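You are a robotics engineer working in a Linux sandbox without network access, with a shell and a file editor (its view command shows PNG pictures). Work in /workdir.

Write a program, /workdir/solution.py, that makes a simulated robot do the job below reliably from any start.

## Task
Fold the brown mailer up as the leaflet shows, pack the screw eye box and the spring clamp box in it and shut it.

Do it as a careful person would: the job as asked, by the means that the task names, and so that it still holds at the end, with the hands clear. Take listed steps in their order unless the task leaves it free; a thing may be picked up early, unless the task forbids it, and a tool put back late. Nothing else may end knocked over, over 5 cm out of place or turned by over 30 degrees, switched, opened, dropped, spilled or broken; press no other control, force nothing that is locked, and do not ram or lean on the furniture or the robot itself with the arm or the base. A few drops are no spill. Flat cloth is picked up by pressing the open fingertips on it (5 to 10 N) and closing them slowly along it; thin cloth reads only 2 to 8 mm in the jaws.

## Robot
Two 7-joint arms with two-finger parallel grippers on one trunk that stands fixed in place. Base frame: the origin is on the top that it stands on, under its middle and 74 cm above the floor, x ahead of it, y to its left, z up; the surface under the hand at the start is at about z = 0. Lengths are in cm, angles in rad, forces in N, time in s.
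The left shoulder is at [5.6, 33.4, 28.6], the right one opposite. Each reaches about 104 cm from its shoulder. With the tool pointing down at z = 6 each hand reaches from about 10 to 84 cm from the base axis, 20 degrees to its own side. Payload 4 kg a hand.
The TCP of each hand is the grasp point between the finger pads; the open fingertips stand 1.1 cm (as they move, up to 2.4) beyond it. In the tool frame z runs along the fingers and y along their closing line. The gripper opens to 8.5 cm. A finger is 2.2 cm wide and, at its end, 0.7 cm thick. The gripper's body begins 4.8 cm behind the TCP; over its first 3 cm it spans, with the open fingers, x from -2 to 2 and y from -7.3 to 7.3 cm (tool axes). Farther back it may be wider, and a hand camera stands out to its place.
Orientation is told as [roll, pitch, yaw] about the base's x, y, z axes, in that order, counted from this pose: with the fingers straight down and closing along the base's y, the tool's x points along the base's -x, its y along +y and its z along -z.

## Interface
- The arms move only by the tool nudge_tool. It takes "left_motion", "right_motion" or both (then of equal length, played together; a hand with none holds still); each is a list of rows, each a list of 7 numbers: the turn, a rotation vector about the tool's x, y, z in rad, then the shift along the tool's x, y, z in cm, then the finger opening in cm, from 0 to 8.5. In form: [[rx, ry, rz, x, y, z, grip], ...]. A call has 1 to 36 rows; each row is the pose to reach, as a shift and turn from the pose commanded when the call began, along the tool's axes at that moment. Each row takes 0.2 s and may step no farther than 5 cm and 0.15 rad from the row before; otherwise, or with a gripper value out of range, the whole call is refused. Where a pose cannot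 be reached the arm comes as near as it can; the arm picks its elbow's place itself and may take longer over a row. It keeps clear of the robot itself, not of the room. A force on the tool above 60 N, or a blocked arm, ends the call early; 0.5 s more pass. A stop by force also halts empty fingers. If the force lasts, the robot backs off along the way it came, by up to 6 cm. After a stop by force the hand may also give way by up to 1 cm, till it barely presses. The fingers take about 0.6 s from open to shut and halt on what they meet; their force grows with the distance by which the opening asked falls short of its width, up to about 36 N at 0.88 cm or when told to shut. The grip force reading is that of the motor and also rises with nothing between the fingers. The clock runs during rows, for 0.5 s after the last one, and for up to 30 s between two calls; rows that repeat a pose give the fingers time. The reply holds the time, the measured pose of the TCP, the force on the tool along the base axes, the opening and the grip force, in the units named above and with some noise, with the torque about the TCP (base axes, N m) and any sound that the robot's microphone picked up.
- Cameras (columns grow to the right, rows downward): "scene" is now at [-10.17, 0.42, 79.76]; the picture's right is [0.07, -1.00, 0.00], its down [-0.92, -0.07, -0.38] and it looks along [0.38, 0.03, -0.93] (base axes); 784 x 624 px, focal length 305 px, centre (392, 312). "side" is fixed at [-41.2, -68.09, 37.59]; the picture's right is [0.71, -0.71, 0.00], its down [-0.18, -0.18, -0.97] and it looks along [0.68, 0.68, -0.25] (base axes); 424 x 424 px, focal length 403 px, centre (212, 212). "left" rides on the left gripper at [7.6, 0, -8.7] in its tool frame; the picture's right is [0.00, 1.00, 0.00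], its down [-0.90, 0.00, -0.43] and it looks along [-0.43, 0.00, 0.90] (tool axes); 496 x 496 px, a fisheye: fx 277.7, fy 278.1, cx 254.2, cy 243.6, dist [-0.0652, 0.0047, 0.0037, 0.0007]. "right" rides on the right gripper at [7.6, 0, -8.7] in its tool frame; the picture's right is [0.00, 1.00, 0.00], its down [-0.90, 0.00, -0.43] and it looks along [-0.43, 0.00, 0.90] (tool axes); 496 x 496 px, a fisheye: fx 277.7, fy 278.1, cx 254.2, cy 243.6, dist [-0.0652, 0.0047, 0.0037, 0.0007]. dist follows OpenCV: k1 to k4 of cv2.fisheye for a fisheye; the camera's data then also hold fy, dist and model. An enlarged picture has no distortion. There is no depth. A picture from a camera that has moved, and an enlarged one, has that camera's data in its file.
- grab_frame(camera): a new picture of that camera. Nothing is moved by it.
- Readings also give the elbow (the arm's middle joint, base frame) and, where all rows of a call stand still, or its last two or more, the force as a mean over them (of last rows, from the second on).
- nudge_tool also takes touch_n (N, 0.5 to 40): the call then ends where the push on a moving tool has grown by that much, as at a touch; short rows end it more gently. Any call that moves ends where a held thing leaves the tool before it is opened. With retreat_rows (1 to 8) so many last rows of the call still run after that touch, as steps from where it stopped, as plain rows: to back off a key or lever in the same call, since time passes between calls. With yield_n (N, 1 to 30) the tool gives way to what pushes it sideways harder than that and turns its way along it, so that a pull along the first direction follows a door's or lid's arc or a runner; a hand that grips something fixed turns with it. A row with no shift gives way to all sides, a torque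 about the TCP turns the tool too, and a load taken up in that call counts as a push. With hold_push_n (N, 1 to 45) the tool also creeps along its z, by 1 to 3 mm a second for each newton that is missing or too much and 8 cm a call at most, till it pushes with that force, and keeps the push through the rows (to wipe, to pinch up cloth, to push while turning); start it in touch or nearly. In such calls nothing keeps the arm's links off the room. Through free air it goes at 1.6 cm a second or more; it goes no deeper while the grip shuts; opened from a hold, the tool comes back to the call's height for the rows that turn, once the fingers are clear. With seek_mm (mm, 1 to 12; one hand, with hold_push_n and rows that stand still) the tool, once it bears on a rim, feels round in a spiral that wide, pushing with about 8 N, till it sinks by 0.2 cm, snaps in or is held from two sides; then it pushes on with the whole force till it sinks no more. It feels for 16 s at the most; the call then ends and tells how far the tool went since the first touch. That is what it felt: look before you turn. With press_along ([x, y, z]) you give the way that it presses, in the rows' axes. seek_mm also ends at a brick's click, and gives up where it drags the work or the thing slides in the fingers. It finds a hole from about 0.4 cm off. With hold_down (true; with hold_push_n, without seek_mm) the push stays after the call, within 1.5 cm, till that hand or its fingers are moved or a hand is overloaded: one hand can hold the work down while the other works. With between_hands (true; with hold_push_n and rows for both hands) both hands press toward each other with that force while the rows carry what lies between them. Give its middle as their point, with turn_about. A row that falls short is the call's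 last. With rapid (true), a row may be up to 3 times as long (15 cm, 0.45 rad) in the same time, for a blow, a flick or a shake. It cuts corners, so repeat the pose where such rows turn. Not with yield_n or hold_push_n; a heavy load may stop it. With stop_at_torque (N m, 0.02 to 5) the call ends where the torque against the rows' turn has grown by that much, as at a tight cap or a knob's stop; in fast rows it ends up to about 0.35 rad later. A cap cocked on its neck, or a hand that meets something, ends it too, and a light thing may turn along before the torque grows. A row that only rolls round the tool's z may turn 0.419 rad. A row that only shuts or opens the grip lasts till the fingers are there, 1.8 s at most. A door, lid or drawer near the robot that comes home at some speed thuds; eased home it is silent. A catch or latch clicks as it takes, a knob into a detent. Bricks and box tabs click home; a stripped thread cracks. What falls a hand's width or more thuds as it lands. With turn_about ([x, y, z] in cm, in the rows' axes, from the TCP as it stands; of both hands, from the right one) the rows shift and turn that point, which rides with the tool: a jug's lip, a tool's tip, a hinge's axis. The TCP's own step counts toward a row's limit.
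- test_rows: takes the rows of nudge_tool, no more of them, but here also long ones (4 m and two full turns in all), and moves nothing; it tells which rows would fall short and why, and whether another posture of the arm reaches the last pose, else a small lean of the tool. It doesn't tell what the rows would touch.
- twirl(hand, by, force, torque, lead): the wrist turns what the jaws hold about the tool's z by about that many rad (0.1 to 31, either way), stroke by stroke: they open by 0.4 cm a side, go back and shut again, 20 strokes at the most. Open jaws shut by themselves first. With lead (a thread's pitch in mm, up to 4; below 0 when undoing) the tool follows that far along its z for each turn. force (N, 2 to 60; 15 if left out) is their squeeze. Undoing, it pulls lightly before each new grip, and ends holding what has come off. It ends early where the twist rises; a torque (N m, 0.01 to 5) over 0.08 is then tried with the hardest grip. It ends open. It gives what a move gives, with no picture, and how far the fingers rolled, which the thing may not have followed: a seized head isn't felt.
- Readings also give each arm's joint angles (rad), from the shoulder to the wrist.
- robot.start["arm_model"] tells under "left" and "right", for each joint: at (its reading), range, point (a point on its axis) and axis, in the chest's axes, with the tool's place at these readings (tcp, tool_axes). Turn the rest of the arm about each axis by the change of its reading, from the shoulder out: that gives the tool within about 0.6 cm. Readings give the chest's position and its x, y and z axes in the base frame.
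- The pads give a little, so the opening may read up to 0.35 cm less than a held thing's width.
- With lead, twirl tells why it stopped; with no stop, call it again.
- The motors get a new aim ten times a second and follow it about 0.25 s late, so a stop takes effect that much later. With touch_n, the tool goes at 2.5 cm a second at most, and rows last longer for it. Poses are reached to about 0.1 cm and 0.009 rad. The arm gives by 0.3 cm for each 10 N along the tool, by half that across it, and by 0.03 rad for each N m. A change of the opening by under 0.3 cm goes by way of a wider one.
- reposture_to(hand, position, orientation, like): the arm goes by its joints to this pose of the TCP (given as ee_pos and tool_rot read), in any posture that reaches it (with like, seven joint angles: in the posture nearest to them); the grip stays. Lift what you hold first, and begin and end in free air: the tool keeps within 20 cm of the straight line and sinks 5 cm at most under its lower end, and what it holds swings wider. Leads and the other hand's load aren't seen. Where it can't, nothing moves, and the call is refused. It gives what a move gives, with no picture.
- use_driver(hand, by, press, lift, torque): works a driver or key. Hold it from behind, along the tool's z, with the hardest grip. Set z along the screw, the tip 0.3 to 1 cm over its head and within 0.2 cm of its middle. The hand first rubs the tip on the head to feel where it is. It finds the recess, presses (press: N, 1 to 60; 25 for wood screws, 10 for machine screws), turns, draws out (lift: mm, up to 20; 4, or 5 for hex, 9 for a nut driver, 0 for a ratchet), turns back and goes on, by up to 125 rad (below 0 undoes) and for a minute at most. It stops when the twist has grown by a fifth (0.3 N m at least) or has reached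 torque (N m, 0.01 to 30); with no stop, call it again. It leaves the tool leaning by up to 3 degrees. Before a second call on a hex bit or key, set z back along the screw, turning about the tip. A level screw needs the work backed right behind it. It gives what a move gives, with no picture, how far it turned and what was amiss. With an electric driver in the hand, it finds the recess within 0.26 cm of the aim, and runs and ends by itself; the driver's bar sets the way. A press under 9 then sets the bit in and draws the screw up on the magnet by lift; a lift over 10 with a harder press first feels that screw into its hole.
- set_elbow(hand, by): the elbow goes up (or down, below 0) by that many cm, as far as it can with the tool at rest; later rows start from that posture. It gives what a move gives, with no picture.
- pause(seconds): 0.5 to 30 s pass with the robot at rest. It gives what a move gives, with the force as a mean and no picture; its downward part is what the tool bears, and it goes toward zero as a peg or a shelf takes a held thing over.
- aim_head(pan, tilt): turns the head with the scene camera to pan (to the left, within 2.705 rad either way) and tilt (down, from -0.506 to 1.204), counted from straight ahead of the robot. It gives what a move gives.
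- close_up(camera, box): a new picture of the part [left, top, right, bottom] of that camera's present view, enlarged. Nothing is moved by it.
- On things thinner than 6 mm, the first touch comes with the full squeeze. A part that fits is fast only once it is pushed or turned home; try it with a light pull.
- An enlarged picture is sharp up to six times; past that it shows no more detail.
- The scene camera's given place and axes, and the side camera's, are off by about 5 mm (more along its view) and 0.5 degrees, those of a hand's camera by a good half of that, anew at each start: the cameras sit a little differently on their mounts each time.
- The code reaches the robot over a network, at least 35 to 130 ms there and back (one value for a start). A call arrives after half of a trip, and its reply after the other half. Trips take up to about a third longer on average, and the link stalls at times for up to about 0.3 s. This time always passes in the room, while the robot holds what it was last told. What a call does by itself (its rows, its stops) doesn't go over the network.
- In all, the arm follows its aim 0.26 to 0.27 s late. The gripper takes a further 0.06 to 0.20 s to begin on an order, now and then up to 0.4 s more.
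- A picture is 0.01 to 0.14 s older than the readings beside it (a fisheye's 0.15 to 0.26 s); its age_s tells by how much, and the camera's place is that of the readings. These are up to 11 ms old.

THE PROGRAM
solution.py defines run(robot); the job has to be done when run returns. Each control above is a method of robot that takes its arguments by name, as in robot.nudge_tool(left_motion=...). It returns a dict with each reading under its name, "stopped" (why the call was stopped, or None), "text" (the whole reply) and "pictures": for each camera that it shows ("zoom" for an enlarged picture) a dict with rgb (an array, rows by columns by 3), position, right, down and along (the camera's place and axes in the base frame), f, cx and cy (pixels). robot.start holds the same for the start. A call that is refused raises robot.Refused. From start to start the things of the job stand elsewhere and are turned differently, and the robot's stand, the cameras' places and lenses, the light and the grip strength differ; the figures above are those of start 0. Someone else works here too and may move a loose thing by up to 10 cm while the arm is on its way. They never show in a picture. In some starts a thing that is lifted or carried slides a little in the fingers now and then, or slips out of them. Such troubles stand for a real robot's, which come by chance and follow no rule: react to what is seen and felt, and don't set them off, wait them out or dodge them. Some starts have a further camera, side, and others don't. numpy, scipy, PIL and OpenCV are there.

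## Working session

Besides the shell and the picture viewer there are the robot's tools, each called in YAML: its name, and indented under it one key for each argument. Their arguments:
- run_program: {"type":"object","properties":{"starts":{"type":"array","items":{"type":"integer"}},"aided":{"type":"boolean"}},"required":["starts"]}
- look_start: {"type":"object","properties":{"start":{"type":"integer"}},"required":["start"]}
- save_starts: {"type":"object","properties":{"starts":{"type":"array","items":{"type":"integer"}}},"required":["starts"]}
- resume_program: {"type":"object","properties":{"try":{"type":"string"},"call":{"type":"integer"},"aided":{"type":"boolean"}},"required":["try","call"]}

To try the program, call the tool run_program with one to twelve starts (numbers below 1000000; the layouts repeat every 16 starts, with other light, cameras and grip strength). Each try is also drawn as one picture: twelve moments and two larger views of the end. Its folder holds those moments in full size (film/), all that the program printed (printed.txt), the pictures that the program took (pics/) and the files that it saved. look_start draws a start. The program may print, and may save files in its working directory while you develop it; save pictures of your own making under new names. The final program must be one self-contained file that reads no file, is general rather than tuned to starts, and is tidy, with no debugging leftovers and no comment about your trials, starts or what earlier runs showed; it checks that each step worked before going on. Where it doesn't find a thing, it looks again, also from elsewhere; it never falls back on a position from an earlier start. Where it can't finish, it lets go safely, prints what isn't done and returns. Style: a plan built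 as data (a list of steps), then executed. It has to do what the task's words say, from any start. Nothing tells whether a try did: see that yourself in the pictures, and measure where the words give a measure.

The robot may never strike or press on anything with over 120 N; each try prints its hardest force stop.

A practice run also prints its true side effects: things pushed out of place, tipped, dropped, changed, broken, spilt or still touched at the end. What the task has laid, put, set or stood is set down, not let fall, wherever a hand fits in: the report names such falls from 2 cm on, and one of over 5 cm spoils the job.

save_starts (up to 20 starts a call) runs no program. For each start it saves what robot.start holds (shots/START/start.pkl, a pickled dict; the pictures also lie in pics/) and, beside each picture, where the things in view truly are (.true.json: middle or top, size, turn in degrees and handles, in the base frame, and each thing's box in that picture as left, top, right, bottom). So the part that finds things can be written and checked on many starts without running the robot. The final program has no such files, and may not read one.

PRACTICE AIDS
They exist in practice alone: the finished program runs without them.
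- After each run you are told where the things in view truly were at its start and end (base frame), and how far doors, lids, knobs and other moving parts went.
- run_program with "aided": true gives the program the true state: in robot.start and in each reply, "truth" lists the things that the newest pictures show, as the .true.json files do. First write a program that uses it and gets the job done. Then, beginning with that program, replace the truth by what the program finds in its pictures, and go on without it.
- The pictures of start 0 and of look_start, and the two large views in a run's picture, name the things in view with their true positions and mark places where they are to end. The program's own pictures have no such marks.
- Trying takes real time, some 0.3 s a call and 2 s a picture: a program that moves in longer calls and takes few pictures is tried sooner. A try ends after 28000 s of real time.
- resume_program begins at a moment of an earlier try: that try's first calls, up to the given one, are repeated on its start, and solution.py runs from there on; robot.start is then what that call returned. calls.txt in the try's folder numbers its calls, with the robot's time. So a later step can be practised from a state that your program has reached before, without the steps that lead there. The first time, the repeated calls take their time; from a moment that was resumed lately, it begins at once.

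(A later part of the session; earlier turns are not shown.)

```bash
cd /workdir && cat src/d_stages.py
```

```text
# ---------------------------------------------------------------- the job as steps
#
# A stage is written for a "work" hand on the mailer's +u side and a "hold" hand on its -u side.
# cast() mirrors it where needed and gives the two roles to the left and the right hand.

Step = namedtuple("Step", "action paths options")
Stage = namedtuple("Stage", "steps folds sweep held_before held_after")
Task = namedtuple("Task", "rank name stage choices")


def step(action, work=(), hold=(), **options):
    paths = {"work": work, "hold": hold}
    return Step(action, {role: [p] if isinstance(p, Stance) else p for role, p in paths.items() if p}, options)


def cast(steps, work_hand, side=1):
    hands = {"work": work_hand, "hold": OTHER[work_hand]}
    return [Step(action, {hands[role]: [mirrored(s, side) for s in path] for role, path in paths.items()}, options)
            for action, paths, options in steps]


def above(s, z):
    return shifted(s, UP * (z - s.tip[2]))


def opened(s, grip):
    return shifted(s, grip=grip)


def card_points(*states):
    """Points on the card as its creases go through these states."""
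    between = [{name: a.get(name, 0) * (1 - t) + b[name] * t for name in b}
               for a, b in zip(states, states[1:]) for t in (0.2, 0.45, 0.7)]
    points = np.vstack([Shape(MAILER, folds).cloud for folds in (*states, *between)])
    points = points[np.argsort(-norm(points))]
    return points[np.unique(np.rint(points / 3), axis=0, return_index=True)[1]]


def rolled_points(points, side, pivot, angle):
    about = vec(-side * pivot, 0, 0)
    return about + (points - about) @ ry(side * angle)


def wall_grip(high=False):
    """The pinch on the front wall by which the mailer is held and carried; high, it clears the contents."""
    return stance((-5.5, -5.4, 3 if high else 1.4), tool(180))


def rolled_grip(pivot, angle):
    return swung(wall_grip(), ry(-angle), vec(-pivot, 0, 0))


def take_wall(high, angle):
    """The closing fingers follow the wall from this angle to upright."""
    def astride(a, play):
        low, top = grip.tip[2] * cos(a), 5.4 * cos(a)
        return shifted(grip, (0, -(low + top) / 2, grip.tip[2] * (sin(a) - 1)), grip=max(top - low + play, 1))

    grip = wall_grip(high)
    wide = shifted(astride(angle, 0), (0, -1.5 + 2 * cos(angle), 0), grip=7.5)
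    closing = [astride(a, 0.3) for a in np.arange(angle, 90, 8)] + [shifted(grip, 0.3 * UP)] * 3
    return [step("reach", hold=above(wide, 9)),
            step("look"),
            step("move", hold=[above(wide, 9), wide, astride(angle, 2), *closing, grip]),
            step("take", hold=grip)]


def leave_wall(high):
    grip = wall_grip(high)
    wide = shifted(grip, (0, -1.5, 0), grip=5)
    return [step("move", hold=[opened(grip, 1.3)] * 4 + [wide, above(wide, 9)]), step("leave")]


def front_wall(folds, side, lean):
    """One stroke pries the wall's edge off the table by friction, a second gets under it."""
    def pad(angle, radius, lift=0.0, u=-2.5, tilt=6):
        edge = vec(u, -5.4 - radius * cos(angle), lift + radius * sin(angle))
        return stance(edge + rx(tilt) @ vec(0, 1.75, 0), tool(180, 0, -tilt), 3.5)

    floor, grip = stance((1.8, 3, CARD + 1.1 * sin(lean)), tool(0, lean), 6.5), wall_grip()
    steps = [
        step("reach", work=above(floor, 4), hold=pad(0, 6.3, 4)),
        step("look"),
        step("move", work=above(floor, 1.5), hold=pad(0, 6.3, 0.8)),
        step("press", work=floor, push=(0, -6, -35)),
        step("press", hold=pad(0, 6.1), push=(0, 0, -2.5)),
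        step("find_edge", hold=pad(0, 5.3), push=(0, 13.5, -3)),
        step("move", hold=[pad(a, 5.3 + 0.3 * sin(a)) for a in range(4, 45, 4)], pace=1, bearing=True),
        step("move", hold=[pad(35, 5), pad(25, 6.5), pad(0, 6.3, 0.8, tilt=12), pad(0, 6.3, 0.2, -5.5, 17)]
             + [pad(a, 4.6, -1.1, -5.5, 17) for a in range(15, 86, 10)], pace=1.5),
        step("move", hold=[shifted(grip, (0, 0.6, 0), grip=3), opened(grip, 1.2), grip, grip], pace=1.5),
        step("move", work=above(floor, 9)),
        step("take", hold=grip),
    ]
    return Stage(steps, {**folds, "front": 48}, card_points(folds, {**folds, "front": 90}), False, True)


def back_wall(folds, side):
    """The blank is rolled till a wing stands clear; lifted by that wing, floor and back wall rise in turn."""
    def pad(floor, wall, depth=1.8, push=0.2):
        slope = floor + wall
        lean, grip = np.interp(slope, [7, 25, 45, 80], [23, 18, 18, 4]), np.interp(slope, [20, 60], [8.5, 5])
        edge = vec(10.2, -5.4 - push, 0.15) + rx(floor) @ vec(0, 10.8, 0) + rx(slope) @ vec(0, 14.8, 0)
        return stance(edge - rx(-lean) @ vec(0, grip / 2, depth), tool(0, 0, lean), grip)

    pivot, roll = 18, 9
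    near = pad(7, 0, 2.6, -1.5)
    after = {**folds, "front": 79, "back": 9, "floor": 7, "lid": 1, ("wing", 1): 1, ("wing", -1): 1}
    steps = [
        step("reach", work=above(near, 9)),
        step("look"),
        step("move", work=above(near, 9), hold=rolled_grip(pivot, roll)),
        step("move", work=[near, pad(7, 0, 2.6, 0.4)], pace=1.5),
        step("move", work=[pad(12, 0, 2.2, 0.3), pad(18, 0)], hold=[rolled_grip(pivot, 5), wall_grip()], pace=2),
        step("move", work=[pad(25, 0), pad(32, 3), pad(38, 6, 2, 0.1)]
             + [pad(43, a, 2.2, 0) for a in (13, 20, 28, 36, 44, 50, 56)], pace=2),
        step("wait", seconds=1.5),
        step("move", work=[pad(43, 35, 2.2, 0), pad(30, 27, 2, -0.5), pad(15, 22, 2, -1), pad(0, 20, 1.5, -2),
                           above(pad(0, 20, 1.5, -2), 14)], pace=3),
        step("see_folded", folds=after, crease="back", least=4.5),
    ]
    lifted = [vec(0, -5.4, 0) + (card_points({**folds, "front": 90 + a, "back": a}) + [0, 5.4, 0]) @ rx(-a)
              for a in (12, 28, 45)]
    sweep = np.vstack(lifted + [rolled_points(card_points(folds), side, pivot, roll)])
    return Stage(steps, after, sweep, True, True)


def creases(folds, side):
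    """Both walls are pressed far over, so that they spring back to upright and no farther."""
    def behind(wall, angle, radius, u=3.0, lean=0):
        v = 5.4 + radius * cos(angle) + 0.15 * sin(angle) + np.interp(angle, [90, 135], [1.25, 0.65])
        return stance((u, wall * v, 0.15 + radius * sin(angle) - 0.15 * cos(angle) + 1.1 * sin(lean)), tool(0, lean))

    def under_flap(angle, gap=0.0):
        """The fingers lie aslant under the flap's side edge, close to the lid."""
        edge = vec(7.7 + gap, 5.4, 0.15) + rx(angle) @ vec(0, np.interp(angle, [16, 50], [17.6, 16.3]), -0.15)
        return stance(edge + (0, 1.25 * sin(angle), 0) + ry(35) @ vec(1.1, 0, -2.4), tool(0, 35))

    far_side = stance((-19, 0, CARD + 0.1), tool(180, -7), 7.6)
    ears_bent = {(ear, s): angle for ear, angle in (("front ear", -11), ("back ear", -27)) for s in (1, -1)}
    flat = {**folds, "floor": 0}
    after = {**flat, "front": 87, "back": 88, **ears_bent}
    steps = [
        step("reach", work=above(under_flap(11.5, 2.5), 7), hold=above(far_side, 4)),
        step("look"),
        step("move", work=under_flap(11.5, 2.5), hold=above(far_side, 1.3)),
        step("press", hold=far_side, push=(0, 0, -30)),
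        step("move", work=[under_flap(11.5), under_flap(16, -0.2)], pace=1.2),
        step("move", work=[under_flap(a, -0.3) for a in range(24, 88, 9)]
             + [behind(1, a, 13.3, 6.8, 35) for a in (97, 108, 120)] + [behind(1, 128, 12.5, 5, 20)], pace=2),
        step("move", work=[behind(1, 132, 10), behind(1, 134, 6)], pace=2),
        step("move", work=[behind(1, a, 6) for a in (141, 148, 155, 161)], pace=0.4),
        step("move", work=behind(1, 165, 6), pace=0.04),
        step("wait", seconds=2.5),
        step("move", work=[behind(1, 134, 6), behind(1, 131, 12)]
             + [behind(1, a, 17.5) for a in (126, 112, 100, 88, 74)]
             + [stance((3, v, z), tool(0)) for v, z in ((12, 23), (-12.5, 23), (-12.5, 0.8), (-11, 1.6), (-9.2, 2.8))]
             + [behind(-1, a, np.interp(a, [90, 130], [3.5, 4.6])) for a in (90, 105, 120, 134)], pace=3.5),
        step("move", work=[behind(-1, a, 4.6) for a in (144, 154, 164)], pace=0.4),
        step("wait", seconds=2),
        step("move", work=[behind(-1, a, 4.4) for a in (130, 110, 90, 70)] + [stance((3, -9, 9), tool(0))], pace=3),
        step("move", hold=above(far_side, 9)),
        step("see_folded", folds=after, crease="back", least=68),
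    ]
    sweep = card_points(flat, {**flat, "back": 90}, {**flat, "back": 160})
    return Stage(steps, after, sweep, False, False)


def ears(folds, side):
    """The back ear is drawn round under the wing by an open finger, the front ear pushed by the shut ones.
    Each is then pinched where it should stand."""
    back = [stance(tip, tool(*angles), grip) for tip, angles, grip in (
        ((17.6, 7.8, 1.7), (30, 19, 6), 8.5), ((14.4, 6.9, 1.7), (32, 25, 6), 8.5),
        ((15.2, 4.6, 1.3), (30, 20, 6), 8.5), ((13.9, 1.3, 1.3), (10, 18, 4), 8),
        ((11.6, 0.4, 1.4), (-18, 18, -2), 6), ((9.6, 0.5, 1.6), (-50, 12, -11), 4.5),
        ((7.2, 1.4, 1.5), (-85, 7, -16), 4), ((5, 1.7, 1.3), (-90, 6, -17), 4),
        ((3.6, 3.05, 1.2), (-90, 6, -22), 4))]
    front = [stance((u, v, 2.4), tool(-90, 8)) for u, v in (
        (13.2, -9), (13.9, -6.6), (13.5, -4.6), (12.2, -2.8), (10.4, -1.4), (8.6, -1.2), (7.2, -1.9), (6.3, -2.95))]

    def feel_ear(v, lean, then):
        pinch = stance((9, v, 2.4), tool(-90, 4, lean))
        wide = opened(pinch, 3.5)
        return [step("move", work=[above(wide, 7), wide, opened(pinch, 1), pinch, pinch], pace=3),
                step("feel", work=pinch, what="ear"),
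                step("move", work=[opened(pinch, 2)] * 3 + [above(opened(pinch, 2), 7), *then])]

    steps = [
        step("reach", work=above(back[0], 8)),
        step("press", hold=wall_grip(), push=(0, 0, -13)),
        step("look"),
        step("move", work=[above(back[0], 8)] + back, pace=2),
        step("wait", seconds=1.5),
        step("move", work=[back[-2], back[-3], shifted(back[-3], (0, -1, 5.4))]),
        *feel_ear(1.7, -14, [above(front[0], 7), front[0]]),
        step("move", work=front[1:], pace=1.5),
        step("wait", seconds=1.5),
        step("move", work=[*front[:-5:-1], above(front[-4], 7)]),
        *feel_ear(-2, 0, []),
        step("move", work=above(front[-4], 9), hold=wall_grip()),
    ]
    after = {**folds, ("front ear", side): 87, ("back ear", side): 87}
    return Stage(steps, after, card_points(folds), True, True)


def side_wall(folds, side):
    """The back wall is pushed upright by its wing, lest its ear jam the roll. The mailer is then tipped
    to get under the side wall's edge. That wall is raised, held upright by one finger while the other
    rolls it in, pinched and pressed home."""
    def ramp(u, z, lean=25, gap=0.0):
        axes = tool(-90, lean, -5)
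        return stance(vec(u, -0.4, z) + 2.3 * axes[:, 2] + ry(lean) @ vec(1.25 + gap, 0, 0), axes)

    def raised(angle):
        edge = ry(-angle) @ vec(11.3, 0, -0.15)
        return ramp(9.3 + edge[0], 0.25 + edge[2], np.interp(angle, [30, 80], [25, 0]))

    def astride(inner, z, grip):
        return stance((inner + grip / 2, -0.9, z), tool(-90, 0, -7), grip)

    pivot = 9.4 if ("outer", -side) in folds else 20.6
    roll = np.degrees(np.arcsin(6 / (20.6 + pivot)))
    near, pinch, top = ramp(20.3, 5.4, gap=1.2), astride(8.95, 2.4, 0), stance((8.9, 0.5, 6.05), tool(-90, 0, -12))
    righting = [stance((u, v, 12), tool(-90, 10))
                for u, v in ((16.5, 10), (11.8, 11.5), (11.8, 5.9), (11.8, 8), (17, 7.5))]
    steps = [
        step("reach", work=righting[0]),
        step("look"),
        step("move", work=righting + [shifted(near, (1, 0, 4))], pace=2),
        step("move", work=[shifted(near, (1, 0, 2)), near], hold=rolled_grip(pivot, roll), pace=2),
        step("move", work=ramp(20.3, 5.4)),
        step("move", work=[ramp(19.9, 5.5), raised(30)], hold=[rolled_grip(pivot, roll / 2), wall_grip()]),
        step("move", work=[raised(a) for a in (45, 60, 75, 90)], pace=2.5),
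        step("move", work=[astride(8.3, 9.2, 0), astride(6.3, 8.2, 0), astride(4.8, 6.7, 0)], pace=2),
        step("move", work=[astride(5.3, 6.6, 6.4), astride(5.3, 5.1, 6.4), astride(5.3, 5, 4.4)], pace=0.5),
        step("move", work=[astride(*row) for row in (
            (5.2, 3.2, 4.5), (5.8, 2, 3.7), (7, 1, 2.5), (8, 0.9, 1.5), (8.6, 0.9, 0.7),
            (8.95, 0.9, 0), (8.95, 0.9, 0))], pace=2),
        step("move", work=[above(opened(pinch, 1.3), z) for z in (0.9, 0.9, 0.9, 2.4)] + [pinch] * 3, pace=1),
        step("move", work=[above(pinch, 1.2), above(opened(pinch, 1), 0.9), above(opened(pinch, 1), 0.8)], pace=0.25),
        step("move", work=[above(opened(pinch, 2.5), z) for z in (0.8, 0.8, 7.5)] + [above(top, 7.5), above(top, 6.8)]),
        step("press", work=top, push=(0, 0, -16)),
        step("move", work=above(top, 9)),
        step("listen", sound="click"),
    ]
    after = {**folds, ("outer", side): 90, ("top", side): 90, ("inner", side): 90}
    sweep = np.vstack([card_points(folds, {**folds, ("outer", side): 90}),
                       rolled_points(card_points(folds), side, pivot, roll)])
    return Stage(steps, after, sweep, True, True)


def box_grip(name, lean, end):
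    """A grip across a small box, in its frame; the camera and the lean are toward this end."""
    offset = 1.4 if lean < 25 else 0
    grip = stance((offset, 0, 0.35 + 1.1 * sin(lean)), tool(0, lean), BOXES[name][1] - 1)
    return swung(grip, rz(end), vec(0, 0, 0))


def pick_box(name, grip, height):
    width = BOXES[name][1]
    wide = opened(grip, width + 2.6)
    return [step("reach", work=above(wide, 7), frame=name),
            step("look", frame=name),
            step("go_astride", work=wide, frame=name),
            step("move", work=[opened(grip, width + 0.6), grip, grip], frame=name),
            step("move", work=above(grip, height), frame=name, pace=2),
            step("take", work=grip, frame=name)]


def slide_box(name, way, camera, lean):
    """Draws a box toward this heading under the shut fingertips."""
    top = stance((0, 0, BOXES[name][2] + 1.1 * sin(lean)), rz(way) @ tool(camera, lean))
    end = shifted(top, rz(way) @ vec(7, 0, 0))
    return [step("reach", work=above(top, 7), frame=name),
            step("look", frame=name),
            step("move", work=shifted(top, UP), frame=name),
            step("press", work=top, frame=name, push=(0, 0, -5)),
            step("move", work=[end, above(end, 7)], frame=name, pace=1, bearing=True)]


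def pack(folds, side, name, u, lean):
    """The two boxes lie side by side and well back, so that the flap can pass in front of them."""
    down = shifted(placed(box_grip(name, lean, 0), vec(u, 0.9, -90)), CARD * UP)
    free = opened(down, BOXES[name][1] + 0.6)
    steps = [
        step("reach", work=shifted(down, (0, -3.2, 8))),
        step("look"),
        step("set_down", work=[shifted(down, (0, -0.7, 7)), shifted(down, (0, -0.7, 3)), free]),
        step("move", work=shifted(free, (0, -1.2, 8)), pace=2),
        step("see_packed", name=name),
    ]
    return Stage(steps, folds, card_points(folds), False, False)


LID_HINGE = vec(0, 5.4, 5.65)


def on_lid(s, lid):
    """A stance given from the hinge of the upright lid, with the lid tilted forward."""
    return shifted(swung(s, rx(lid), vec(0, 0, 0)), LID_HINGE)


def flap(folds, side):
    """The flap is pinched from the side and turned; it keeps enough spring to hold the lid shut."""
    def pinch(angle, grip=0.0, draw=0):
        s = swung(stance((4, 0, 12.7), tool(0, 55), grip), rx(angle), vec(0, 0, 10.4))
        return shifted(on_lid(s, 0), draw=draw)

    steps = [
        step("reach", work=pinch(0, 6, 7)),
        step("look"),
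        step("move", work=[pinch(0, 6, 7), pinch(0, 6), pinch(0, 2), pinch(0), pinch(0)]),
        step("feel", work=pinch(0), what="flap"),
        step("move", work=[pinch(a) for a in range(14, 113, 14)]),
        step("wait", seconds=1.5),
        step("feel", work=pinch(112), what="flap"),
        step("move", work=[pinch(a) for a in range(98, -11, -27)] + [pinch(0, 3)] * 3 + [pinch(0, 3, 7)]),
    ]
    return Stage(steps, {**folds, "flap": 12}, card_points(folds), True, True)


def over_lid(lid, radius, gap=0.0):
    """The shut fingers bear on the lid, this far from its hinge."""
    return stance(LID_HINGE + rx(lid) @ vec(-3.5, 0.15 + gap, radius) + [0, 1.1, 0.1], tool(-90, -14))


def wings(folds, side):
    """Both hands fold the wings in and tilt the lid, and one presses it down. The wings then hold it ajar."""
    def wing(angle, lid=0, grip=0.0, draw=0.0):
        s = swung(stance((10.8, 0, 5.8), tool(0), grip), rz(-angle), vec(8.2, 0, 0))
        return shifted(on_lid(s, lid), draw=draw)

    def both(action, path, **options):
        return step(action, work=path, hold=[mirrored(s) for s in path], **options)

    after = {**folds, "front": 90, "back": 90, "lid": 66, ("wing", 1): 90, ("wing", -1): 90}
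    drawn = wing(90, 42, 2.5, 4.2)
    away = [wing(90, 42, 2.5)] * 3 + [drawn, shifted(drawn, (4.5, 0, 0.5), grip=1)]
    steps = [
        both("reach", [wing(0, 0, 4.5, 6)]),
        step("look"),
        both("move", [wing(0, 0, 4.5, 6), wing(0, 0, 4.5), wing(0, 0, 1.5), wing(0), wing(0)]),
        both("feel", [wing(0)], what="wing"),
        both("move", [wing(a) for a in (15, 30, 45, 60, 75, 93)]
             + [wing(93, 10), wing(93, 20), wing(92, 31), wing(90, 42)]),
        step("move", hold=[mirrored(s) for s in away]
             + [stance((-13, 2, 14), tool(-90, -5)), over_lid(42, 7.5, 2), over_lid(42, 7.5)], pace=3),
        step("move", work=away + [stance((12, -9, 16.5), tool(-90, 8))], pace=3),
        step("move", hold=[over_lid(50, 7)] + [over_lid(lid, 6.6) for lid in (60, 73, 86)], pace=0.6),
        step("wait", seconds=1.5),
        step("move", hold=[over_lid(60, 6.6), over_lid(60, 5, 3)], pace=1.5),
        step("see_folded", folds=after, crease="lid", least=46),
    ]
    return Stage(steps, after, card_points(folds), False, False)


def flap_edge(folds):
    rotation, shift = panel_frames(folds)["flap"]
    return rotation @ vec(0, 26, CARD / 2) + shift


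def shut(folds, side):
    """One hand backs the mailer while the other pushes the flap's edge in over the front wall.
    That hand then bears on the wall, and the flap slides down its fingers as the lid is pressed."""
    def guide(v, z, back=-4):
        """The shut fingers, with their rear face at v."""
        return stance((2.8, v - 1.1, z + 0.2), tool(-90, 14, back))

    def backstop(gap, z=3.2):
        return stance((-0.5, 6.6 + gap, z), tool(-90, -14, 4), 8.5)

    after = {**folds, "lid": 90, "flap": 90}
    steps = [
        step("reach", work=guide(-11.7, 13.9, 10), hold=backstop(1.5, 9)),
        step("look"),
        step("move", hold=[backstop(1.5), backstop(0)], pace=1.5),
        step("meet_flap", work=[guide(-11.7, 9.5, 10), guide(-9, 9.2, 10), guide(-7.7, 8, 7), guide(-6.9, 6.2, 3),
                                guide(-4.4, 6)], edge=(0, -8.7, 10.9), shares=(1, 1, 0.6, 0, 0)),
        step("expect", folds={**folds, "lid": 40, "flap": 50}),
        step("press", work=guide(-4.4, 5.55), push=(0, 0, -18), yielding=False),
        step("move", hold=[backstop(1.5), backstop(1.5, 9), over_lid(42, 6.6, 2), over_lid(42, 6.6)], pace=2.5),
        step("move", hold=[over_lid(lid, 6.6) for lid in (55, 66, 77)], pace=0.6),
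        step("move", work=[guide(-4.5, 6.3), guide(-6.5, 7), guide(-7, 11)], pace=1.5),
        step("move", hold=over_lid(88, 6.6), pace=0.5),
        step("press", hold=over_lid(90, 6.6), push=(0, 0, -12)),
        step("wait", seconds=1.5),
        step("feel_down", hold=over_lid(90, 6.6, 0.1), what="lid"),
        step("move", hold=over_lid(90, 6.6, 5), pace=1.5),
        step("see_folded", folds=after, crease="lid", least=82),
    ]
    return Stage(steps, after, card_points(folds), False, False)


def choices(**options):
    return [dict(zip(options, values)) for values in itertools.product(*options.values())]


# Tasks of equal rank may be done in either order.
JOB = [
    Task(1, "raise the front wall", front_wall, choices(side=(1, -1), lean=(6, 22))),
    Task(2, "raise the back wall", back_wall, choices(side=(1, -1))),
    Task(3, "crease both walls", creases, choices(side=(1, -1))),
    Task(4, "fold in the right ears", ears, choices(side=[1])),
    Task(4, "fold in the left ears", ears, choices(side=[-1])),
    Task(5, "roll in the right wall", side_wall, choices(side=[1])),
    Task(5, "roll in the left wall", side_wall, choices(side=[-1])),
    Task(6, "pack the screw eye box", pack, choices(side=[1], name=["screw eye box"], u=[-2.7], lean=(5, 20))),
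    Task(7, "pack the spring clamp box", pack, choices(side=[1], name=["spring clamp box"], u=[3.3], lean=(5, 20))),
    Task(8, "fold the flap", flap, choices(side=(1, -1))),
    Task(9, "tuck in the wings", wings, choices(side=(1, -1))),
    Task(10, "tuck in the flap and shut the lid", shut, choices(side=(1, -1))),
]
```

```bash
cd /workdir && cat src/g_job.py
```

```text
# ---------------------------------------------------------------- carrying out

# What a hand holds, the grip in that thing's frame, and the pose at which the hand has it.
Hold = namedtuple("Hold", "name grip pose")


class Worker:
    """Keeps track of the things and carries out steps; each action of a step is a method."""
    ATTEMPTS, REPEATS = 16, 5

    def __init__(self, robot):
        self.robot, self.arms, self.gauge = robot, Arms(robot), Gauge()
        self.tasks, self.folds, self.poses = list(JOB), {}, {None: np.zeros(3)}
        self.room = self.card = None
        self.holds, self.bearing = {}, {}

    def work(self):
        self.survey()
        setbacks = []
        for attempt in range(self.ATTEMPTS):
            try:
                if attempt:
                    self.stand_clear()
                    self.take_stock()
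                for action, paths, options in Planner(self.room, self.poses, self.tasks, self.folds).plan():
                    getattr(self, action)(paths, **options)
            except (Trouble, self.robot.Refused) as trouble:
                setbacks.append((len(self.tasks), str(trouble)))
                if setbacks.count(setbacks[-1]) > self.REPEATS:
                    raise
                print(f"A setback: {trouble}.")
                self.room.snags += [Posture(hand, s) for hand, s in getattr(trouble, "snags", {}).items()]
            if not self.tasks:
                return

    # -- looking

    def pictures(self, cameras=CAMERAS):
        return [Picture(camera, self.robot.grab_frame(camera=camera)["pictures"][camera]) for camera in cameras]

    def survey(self):
        pictures = [Picture(camera, self.robot.start["pictures"][camera]) for camera in CAMERAS]
        arms = [ball for hand in HANDS for ball in zip(*self.arms.balls(hand))]
        self.room = self.arms.room = Room(pictures[0], arms)
        self.locate(MAILER, self.all_views(pictures))
        self.room.map_out([to_world(self.poses[MAILER], outline) for outline in self.card.outlines])
        for name in BOXES:
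            self.locate(name, self.all_views(pictures))

    def take_stock(self):
        pictures = self.pictures()
        self.locate(MAILER, self.all_views(pictures))
        for task in [task for task in self.tasks if task.stage is pack]:
            self.locate(task.choices[0]["name"], self.all_views(pictures))
            if self.is_inside(task.choices[0]["name"]):
                self.tasks.remove(task)

    def is_inside(self, name):
        walled = all(("inner", side) in self.folds for side in (1, -1))
        return walled and (abs(to_local(self.poses[MAILER], self.poses[name] * [1, 1, 0])) < [7.5, 4, 1]).all()

    def holder(self, name):
        return next((hand for hand, hold in self.holds.items() if hold.name == name), None)

    def sight(self, shape, pictures):
        """The pose and shape of a thing in these pictures: where it was, or near that, or anywhere."""
        gauge, last, found = self.gauge, self.poses.get(shape.name), None
        if last is not None:
            found = gauge.fit(pictures, shape, last)
            if found and norm((found[0] - last) * [1, 1, 0.2]) > 1:
                found = gauge.fit(pictures, shape, found[0])
            if not found:
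                near = gauge.search(pictures, shape, last, 11, 60)
                found = gauge.fit(pictures, shape, near)
                for guess in (last, near) if shape.folds else ():
                    found = found or gauge.fit(pictures, gauge.swing(pictures, shape, guess, CREASES), guess)
        return found or gauge.find(pictures, shape, self.room, 900 if shape.name == MAILER else 40)

    def expected(self, folds):
        return Shape(MAILER, {**folds, "front": 90, "floor": 0} if self.holder(MAILER) else folds)

    def locate(self, name, views, folds=None, unsure=()):
        """Tries one set of pictures after another. The unsure creases may be far from the angles that folds gives."""
        shape = self.expected(folds or self.folds) if name == MAILER else Shape(name, {})
        for pictures in views:
            likely = self.gauge.swing(pictures, shape, self.poses[name], unsure) if unsure else shape
            found = self.sight(likely, pictures)
            if found:
                self.poses[name] = found[0]
                self.card = found[1] if name == MAILER else self.card
                return
        raise Trouble(f"the {name} is not to be seen")

    def all_views(self, first):
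        yield first
        yield self.pictures()
        for bearing, hand in itertools.product((0, 50, -50, 90, -90), HANDS):
            view = from_polar(hand, vec(bearing, 36, 25, 0, 0, 0), 8.5)
            if hand not in self.holds and self.room.field is not None and Posture(hand, view).room_slack(self.room) > 2:
                if self.travel(hand, view):
                    yield self.pictures()
        for pan in (0.8, -0.8, 0.0):
            self.robot.aim_head(pan=pan, tilt=1.15)
            yield self.pictures()

    def look(self, _, frame=MAILER):
        before = self.poses[frame]
        self.locate(frame, (self.pictures() for _ in range(2)))
        change = self.poses[frame] - before
        if norm(change[:2]) > 2.5 or abs(wrap(change[2])) > 10:
            raise Trouble(f"the {frame} has moved")

    # -- moving through free air

    def in_world(self, paths, frame):
        """A hand that holds the mailer keeps to the pose at which it took hold."""
        poses = {hand: self.holds[hand].pose if hand == self.holder(frame) else self.poses[frame] for hand in paths}
        return {hand: [placed(s, poses[hand]) for s in path] for hand, path in paths.items()}

    def route(self, hand, goal):
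        card = cKDTree(to_world(self.poses[MAILER], self.card.cloud))
        return self.arms.route(hand, goal, card, hand in self.holds)

    def travel(self, hand, goal, least_margin=-1):
        margin, corners = self.route(hand, goal)
        if margin < least_margin:
            return False
        try:
            self.arms.follow(hand, corners, goal.grip, 4.5 if hand in self.holds else 7)
        except self.robot.Refused:
            return False
        return True

    def reach(self, paths, frame=MAILER):
        """The hand with the clearer way goes first; a hand that is in the way is parked."""
        goals = {hand: path[0] for hand, path in self.in_world(paths, frame).items()}
        waiting = sorted(goals, key=lambda hand: -self.route(hand, goals[hand])[0]) if len(goals) > 1 else list(goals)
        for _ in range(5):
            hand = waiting[0]
            if self.travel(hand, goals[hand]):
                waiting.remove(hand)
            elif OTHER[hand] not in self.holds:
                self.park(None, OTHER[hand], [goals[hand]])
                waiting = sorted(goals, key=lambda other: other != hand)
            if not waiting:
                return self.check_holds()
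        raise Trouble("an arm's way is blocked", {hand: goals[hand]})

    def park(self, _, hand, clear_of):
        """Takes a hand up and out of the way of the other one's next stances."""
        now = self.arms.polar(hand)
        spots = np.array([(bearing, distance, 25, np.clip(now[3], -twist, twist), 0, 0) for twist in (140, 0)
                          for bearing in (now[0], *range(-100, 101, 10)) for distance in (now[1], 22, 28, 36, 46)])
        parked = Posture(hand, from_polar(hand, spots, 4))
        gap = np.min([ball_gap(*parked.balls(), *Posture(OTHER[hand], s).balls())
                      for s in (*clear_of, self.arms.aim[OTHER[hand]])], 0)
        effort = abs(spots - now)[:, :4] @ [0.05, 0.1, 0, 0.02]
        cost = penalty(parked.room_slack(self.room) / 1.5) + penalty(gap / 3) + effort
        for least_margin, spot in itertools.product((-1, -3), spots[np.argsort(cost)[:12:3]]):
            if self.travel(hand, from_polar(hand, spot, self.arms.aim[hand].grip), least_margin):
                return
        raise Trouble("an arm's way is blocked")

    # -- handling

    def move(self, paths, frame=MAILER, pace=4.0, bearing=False):
        """With bearing, the hands keep leaning as they did in the last press."""
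        self.arms.play({hand: [shifted(s, self.bearing[hand]) if bearing else s for s in path]
                        for hand, path in self.in_world(paths, frame).items()}, pace)

    def press(self, paths, push, frame=MAILER, bearing=False, yielding=True):
        goals = {hand: path[0] for hand, path in self.in_world(paths, frame).items()}
        self.arms.press({hand: shifted(s, self.bearing[hand]) if bearing else s for hand, s in goals.items()},
                        rz(self.poses[frame][2]) @ push, yielding)
        self.bearing.update({hand: self.arms.aim[hand].tip - s.tip for hand, s in goals.items()})

    def go_astride(self, paths, frame):
        """Lowers the open fingers round a box, and stops if they meet anything."""
        (hand, (goal,)), = self.in_world(paths, frame).items()
        if self.arms.lower(hand, goal, 3, 0, 9) and self.arms.aim[hand].tip[2] > goal.tip[2] + 0.5:
            raise Trouble(f"the fingers did not get round the {frame}")

    def find_edge(self, paths, push):
        """Presses sideways on an edge of the mailer, and takes the mailer to be where that is felt."""
        self.press(paths, push, bearing=True)
        way = rz(self.poses[MAILER][2]) @ unit(vec(*push[:2], 0))
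        for hand, (expected,) in self.in_world(paths, MAILER).items():
            beyond = way * dot(self.arms.measured(hand, expected.grip).tip - expected.tip, way)
            self.poses[MAILER], self.bearing[hand] = self.poses[MAILER] + beyond, self.bearing[hand] - beyond

    def meet_flap(self, paths, edge, shares):
        """The stances are meant for the flap's edge at this place; each makes up for its share of the difference."""
        off = flap_edge(self.card.folds) - edge
        paths = {hand: [shifted(s, off * share) for s, share in zip(path, shares)] for hand, path in paths.items()}
        self.move(paths, pace=0.6)

    def wait(self, _, seconds):
        self.arms.wait(seconds)

    def feel(self, paths, what):
        least, most = BOXES[what][1] + vec(-0.5, 0.5) if what in BOXES else (0.12, 0.7)
        if not all(least < self.arms.width(hand) < most for hand in paths):
            raise Trouble(f"the {what} is not between the fingers")

    def feel_down(self, paths, what):
        if any(self.arms.measured(hand, s.grip).tip[2] > s.tip[2] for hand, (s,) in paths.items()):
            raise Trouble(f"the {what} does not go all the way down")

    def listen(self, _, sound):
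        if sound not in self.arms.heard:
            raise Trouble(f"there was no {sound}")

    def check_holds(self):
        for hand, hold in list(self.holds.items()):
            del self.holds[hand]
            self.feel([hand], hold.name)
            self.holds[hand] = hold

    def take(self, paths, frame=MAILER):
        self.holds = {hand: Hold(frame, path[0], self.poses[frame]) for hand, path in paths.items()}
        self.check_holds()

    def leave(self, _):
        self.holds = {}

    def set_down(self, paths, frame=MAILER):
        """Sees how a box sits in the fingers, and makes up for that in putting it down."""
        (hand, (*over, down)), = self.in_world(paths, frame).items()
        name, grip, _ = self.holds[hand]
        now = self.arms.measured(hand, self.arms.width(hand))
        pose, shape, pictures = pose_of(grip, now), Shape(name, {}, now.tip[2] - grip.tip[2]), self.pictures([hand])
        found = self.gauge.fit(pictures, shape, self.gauge.search(pictures, shape, pose, 4, 10))
        slid = (found[0] - pose) * [1, 1, 0] if found else np.zeros(3)
        self.check_holds()
        if norm(slid) > 1.6:
            raise Trouble(f"the {name} has slid in the fingers")
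        self.arms.play({hand: [shifted(s, -slid) for s in over]}, pace=1.2)
        self.arms.put_down(hand, shifted(down, -slid))
        self.poses[name], self.holds = pose_of(grip, down), {}

    def see_packed(self, _, name):
        found = self.sight(Shape(name, {}, CARD), self.pictures())
        self.poses[name] = found[0] if found else self.poses[name]
        if not self.is_inside(name):
            raise Trouble(f"the {name} is not in the mailer")

    def see_folded(self, _, folds, crease, least):
        self.locate(MAILER, self.all_views(self.pictures()), folds, [crease])
        if self.card.folds[crease] < least:
            raise Trouble(f"the {crease} crease did not take")

    def expect(self, _, folds):
        """Notes how the card would spring back if the stage broke off from here on."""
        self.folds = folds

    def finish(self, _, task, folds):
        self.tasks.remove(task)
        self.folds, self.card, self.arms.heard = folds, self.expected(folds), ""

    def carry(self, _, corners):
        hand = self.holder(MAILER)
        hold, path = self.holds[hand], []
        grip = Stance(to_local(self.poses[MAILER], self.arms.aim[hand].tip), hold.grip.axes, 0)
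        pose = self.poses[MAILER] * [1, 1, 0] + [0, 0, corners[0][2] + wrap(hold.pose[2] - corners[0][2])]
        for corner in corners[1:]:
            path += [placed(above(grip, hold.grip.tip[2] + 0.2), between)
                     for between in np.linspace(pose, corner, 2 + int(abs(corner[2] - pose[2]) / 7.5))[1:]]
            pose = corner
        path.append(above(path[-1], hold.grip.tip[2]))
        self.arms.play({hand: path}, pace=3)
        self.poses[MAILER] = pose
        self.holds[hand] = hold._replace(pose=pose + (path[-1].tip - placed(hold.grip, pose).tip) * [1, 1, 0])
        self.check_holds()

    def drag(self, _, goal):
        """Slides the flat blank under the fingertips of both hands; it follows them by about half."""
        for _ in range(20):
            pose = self.poses[MAILER]
            lack = vec(*(goal - pose)[:2], wrap(goal[2] - pose[2]))
            size = max(norm(lack[:2]) / 6, abs(lack[2]) / 20)
            if size < 0.17:
                return
            strokes = [pose + np.linspace(0, 2, 7)[:, None] * lack * min(1, most / size) for most in (1, 0.5, 0.25)]
            ways = [(cost + 15 * i, touches, stroke) for i, stroke in enumerate(strokes)
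                    for cost, touches in self.drag_touches(stroke)]
            if not ways:
                raise Trouble("the blank is out of reach of one hand")
            _, touches, stroke = min(ways, key=lambda way: way[0])
            self.reach({hand: [above(s, 4)] for hand, s in touches.items()})
            self.press({hand: [s] for hand, s in touches.items()}, (0, 0, -6))
            self.arms.play({hand: [shifted(placed(s, p), self.bearing[hand]) for p in stroke]
                            + [placed(above(s, 4), stroke[-1])] for hand, s in touches.items()}, pace=2)
            self.poses[MAILER] = stroke[3]
            self.locate(MAILER, self.all_views(self.pictures()))
        raise Trouble("the blank does not slide")

    def drag_touches(self, stroke):
        """The cost of the best two stances, if any, that stay on the card and within reach all through the stroke."""
        def on_card(u, v, _):
            return (abs(u) < 17.6 and abs(v) < 2.6) or (abs(u) < 9.6 and -7.6 < v < 18.1) or (abs(u) < 5 and 0 < v < 23)

        spots = [spot for spot in pose_grid(np.arange(-17.5, 18, 3.5), np.arange(-6, 23, 4), [CARD]) if on_card(*spot)
                 and on_card(*to_local(stroke[3], to_world(stroke[-1], spot[None])[0]))]
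        options = [stance(spot + abs(sin(lean)) * UP, rz(camera) @ tool(0, lean), 4)
                   for spot in spots for camera in range(0, 360, 45) for lean in (0, 12, -12)]
        tips, axes = (np.array([s[part] for s in options]) for part in (0, 1))
        moving = Stance(to_world(stroke[::3], tips), rz(stroke[::3, None, 2]) @ axes, 4)
        costs, balls = [], []
        for hand in HANDS:
            posture = Posture(hand, moving)
            slack = np.minimum(posture.room_slack(self.room), 2 * self.room.inset(moving.tip) - 8).min(0)
            slack -= 9 * (np.ptp(posture.last_joint, axis=0) > 180)
            costs.append(penalty(slack) + abs(posture.last_joint[0] - self.arms.polar(hand)[3]) / 100 + tips[:, 2])
            balls.append(posture.balls())
        (left, radii), (right, _) = balls
        wrists = norm(left[:, :, None, -7] - right[:, None, :, -7]).min(0)
        total = costs[0][:, None] + costs[1] + penalty(norm(tips[:, None] - tips) / 4 - 3) + penalty(wrists - 15)
        pairs = np.argsort(total, None)[:4000]
        for i, j in zip(*np.unravel_index(pairs[total.flat[pairs] < 200], total.shape)):
            if ball_gap(left[:, i], radii, right[:, j], radii).min() > 2:
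                return [(total[i, j], {"left": options[i], "right": options[j]})]
        return []

    def stand_clear(self):
        """Puts back or lets go of what the hands hold and takes them up."""
        for hand in HANDS:
            self.arms.raise_elbow(hand)
            now, hold = self.arms.measured(hand, np.clip(self.arms.width(hand), 0, 8.5)), self.holds.get(hand)
            free = opened(now, min(now.grip + 2, 8.5) if now.grip > 0.12 else 0)
            if hold:
                home = placed(hold.grip, hold.pose)
                free = opened(home, free.grip)
                if hold.name == MAILER:
                    self.arms.play({hand: [home]}, pace=1.5)
                else:
                    self.reach({hand: [above(home, 4)]}, None)
                    self.arms.put_down(hand, free)
                del self.holds[hand]
            if free.tip[2] < 22:
                with contextlib.suppress(Trouble):
                    self.arms.play({hand: [free] * 3 + [shifted(free, 2 * UP, draw=5)]}, pace=2)
        for hand in HANDS if self.card else ():
            self.park(None, hand, [])


def run(robot):
    worker = Worker(robot)
    for part in (worker.work, worker.stand_clear):
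        try:
            part()
        except Exception as trouble:
            print(f"Stopped, as {trouble}.")
    undone = "; ".join(task.name for task in worker.tasks)
    print(f"Not done: {undone}." if undone else "The mailer is packed and shut.")
```

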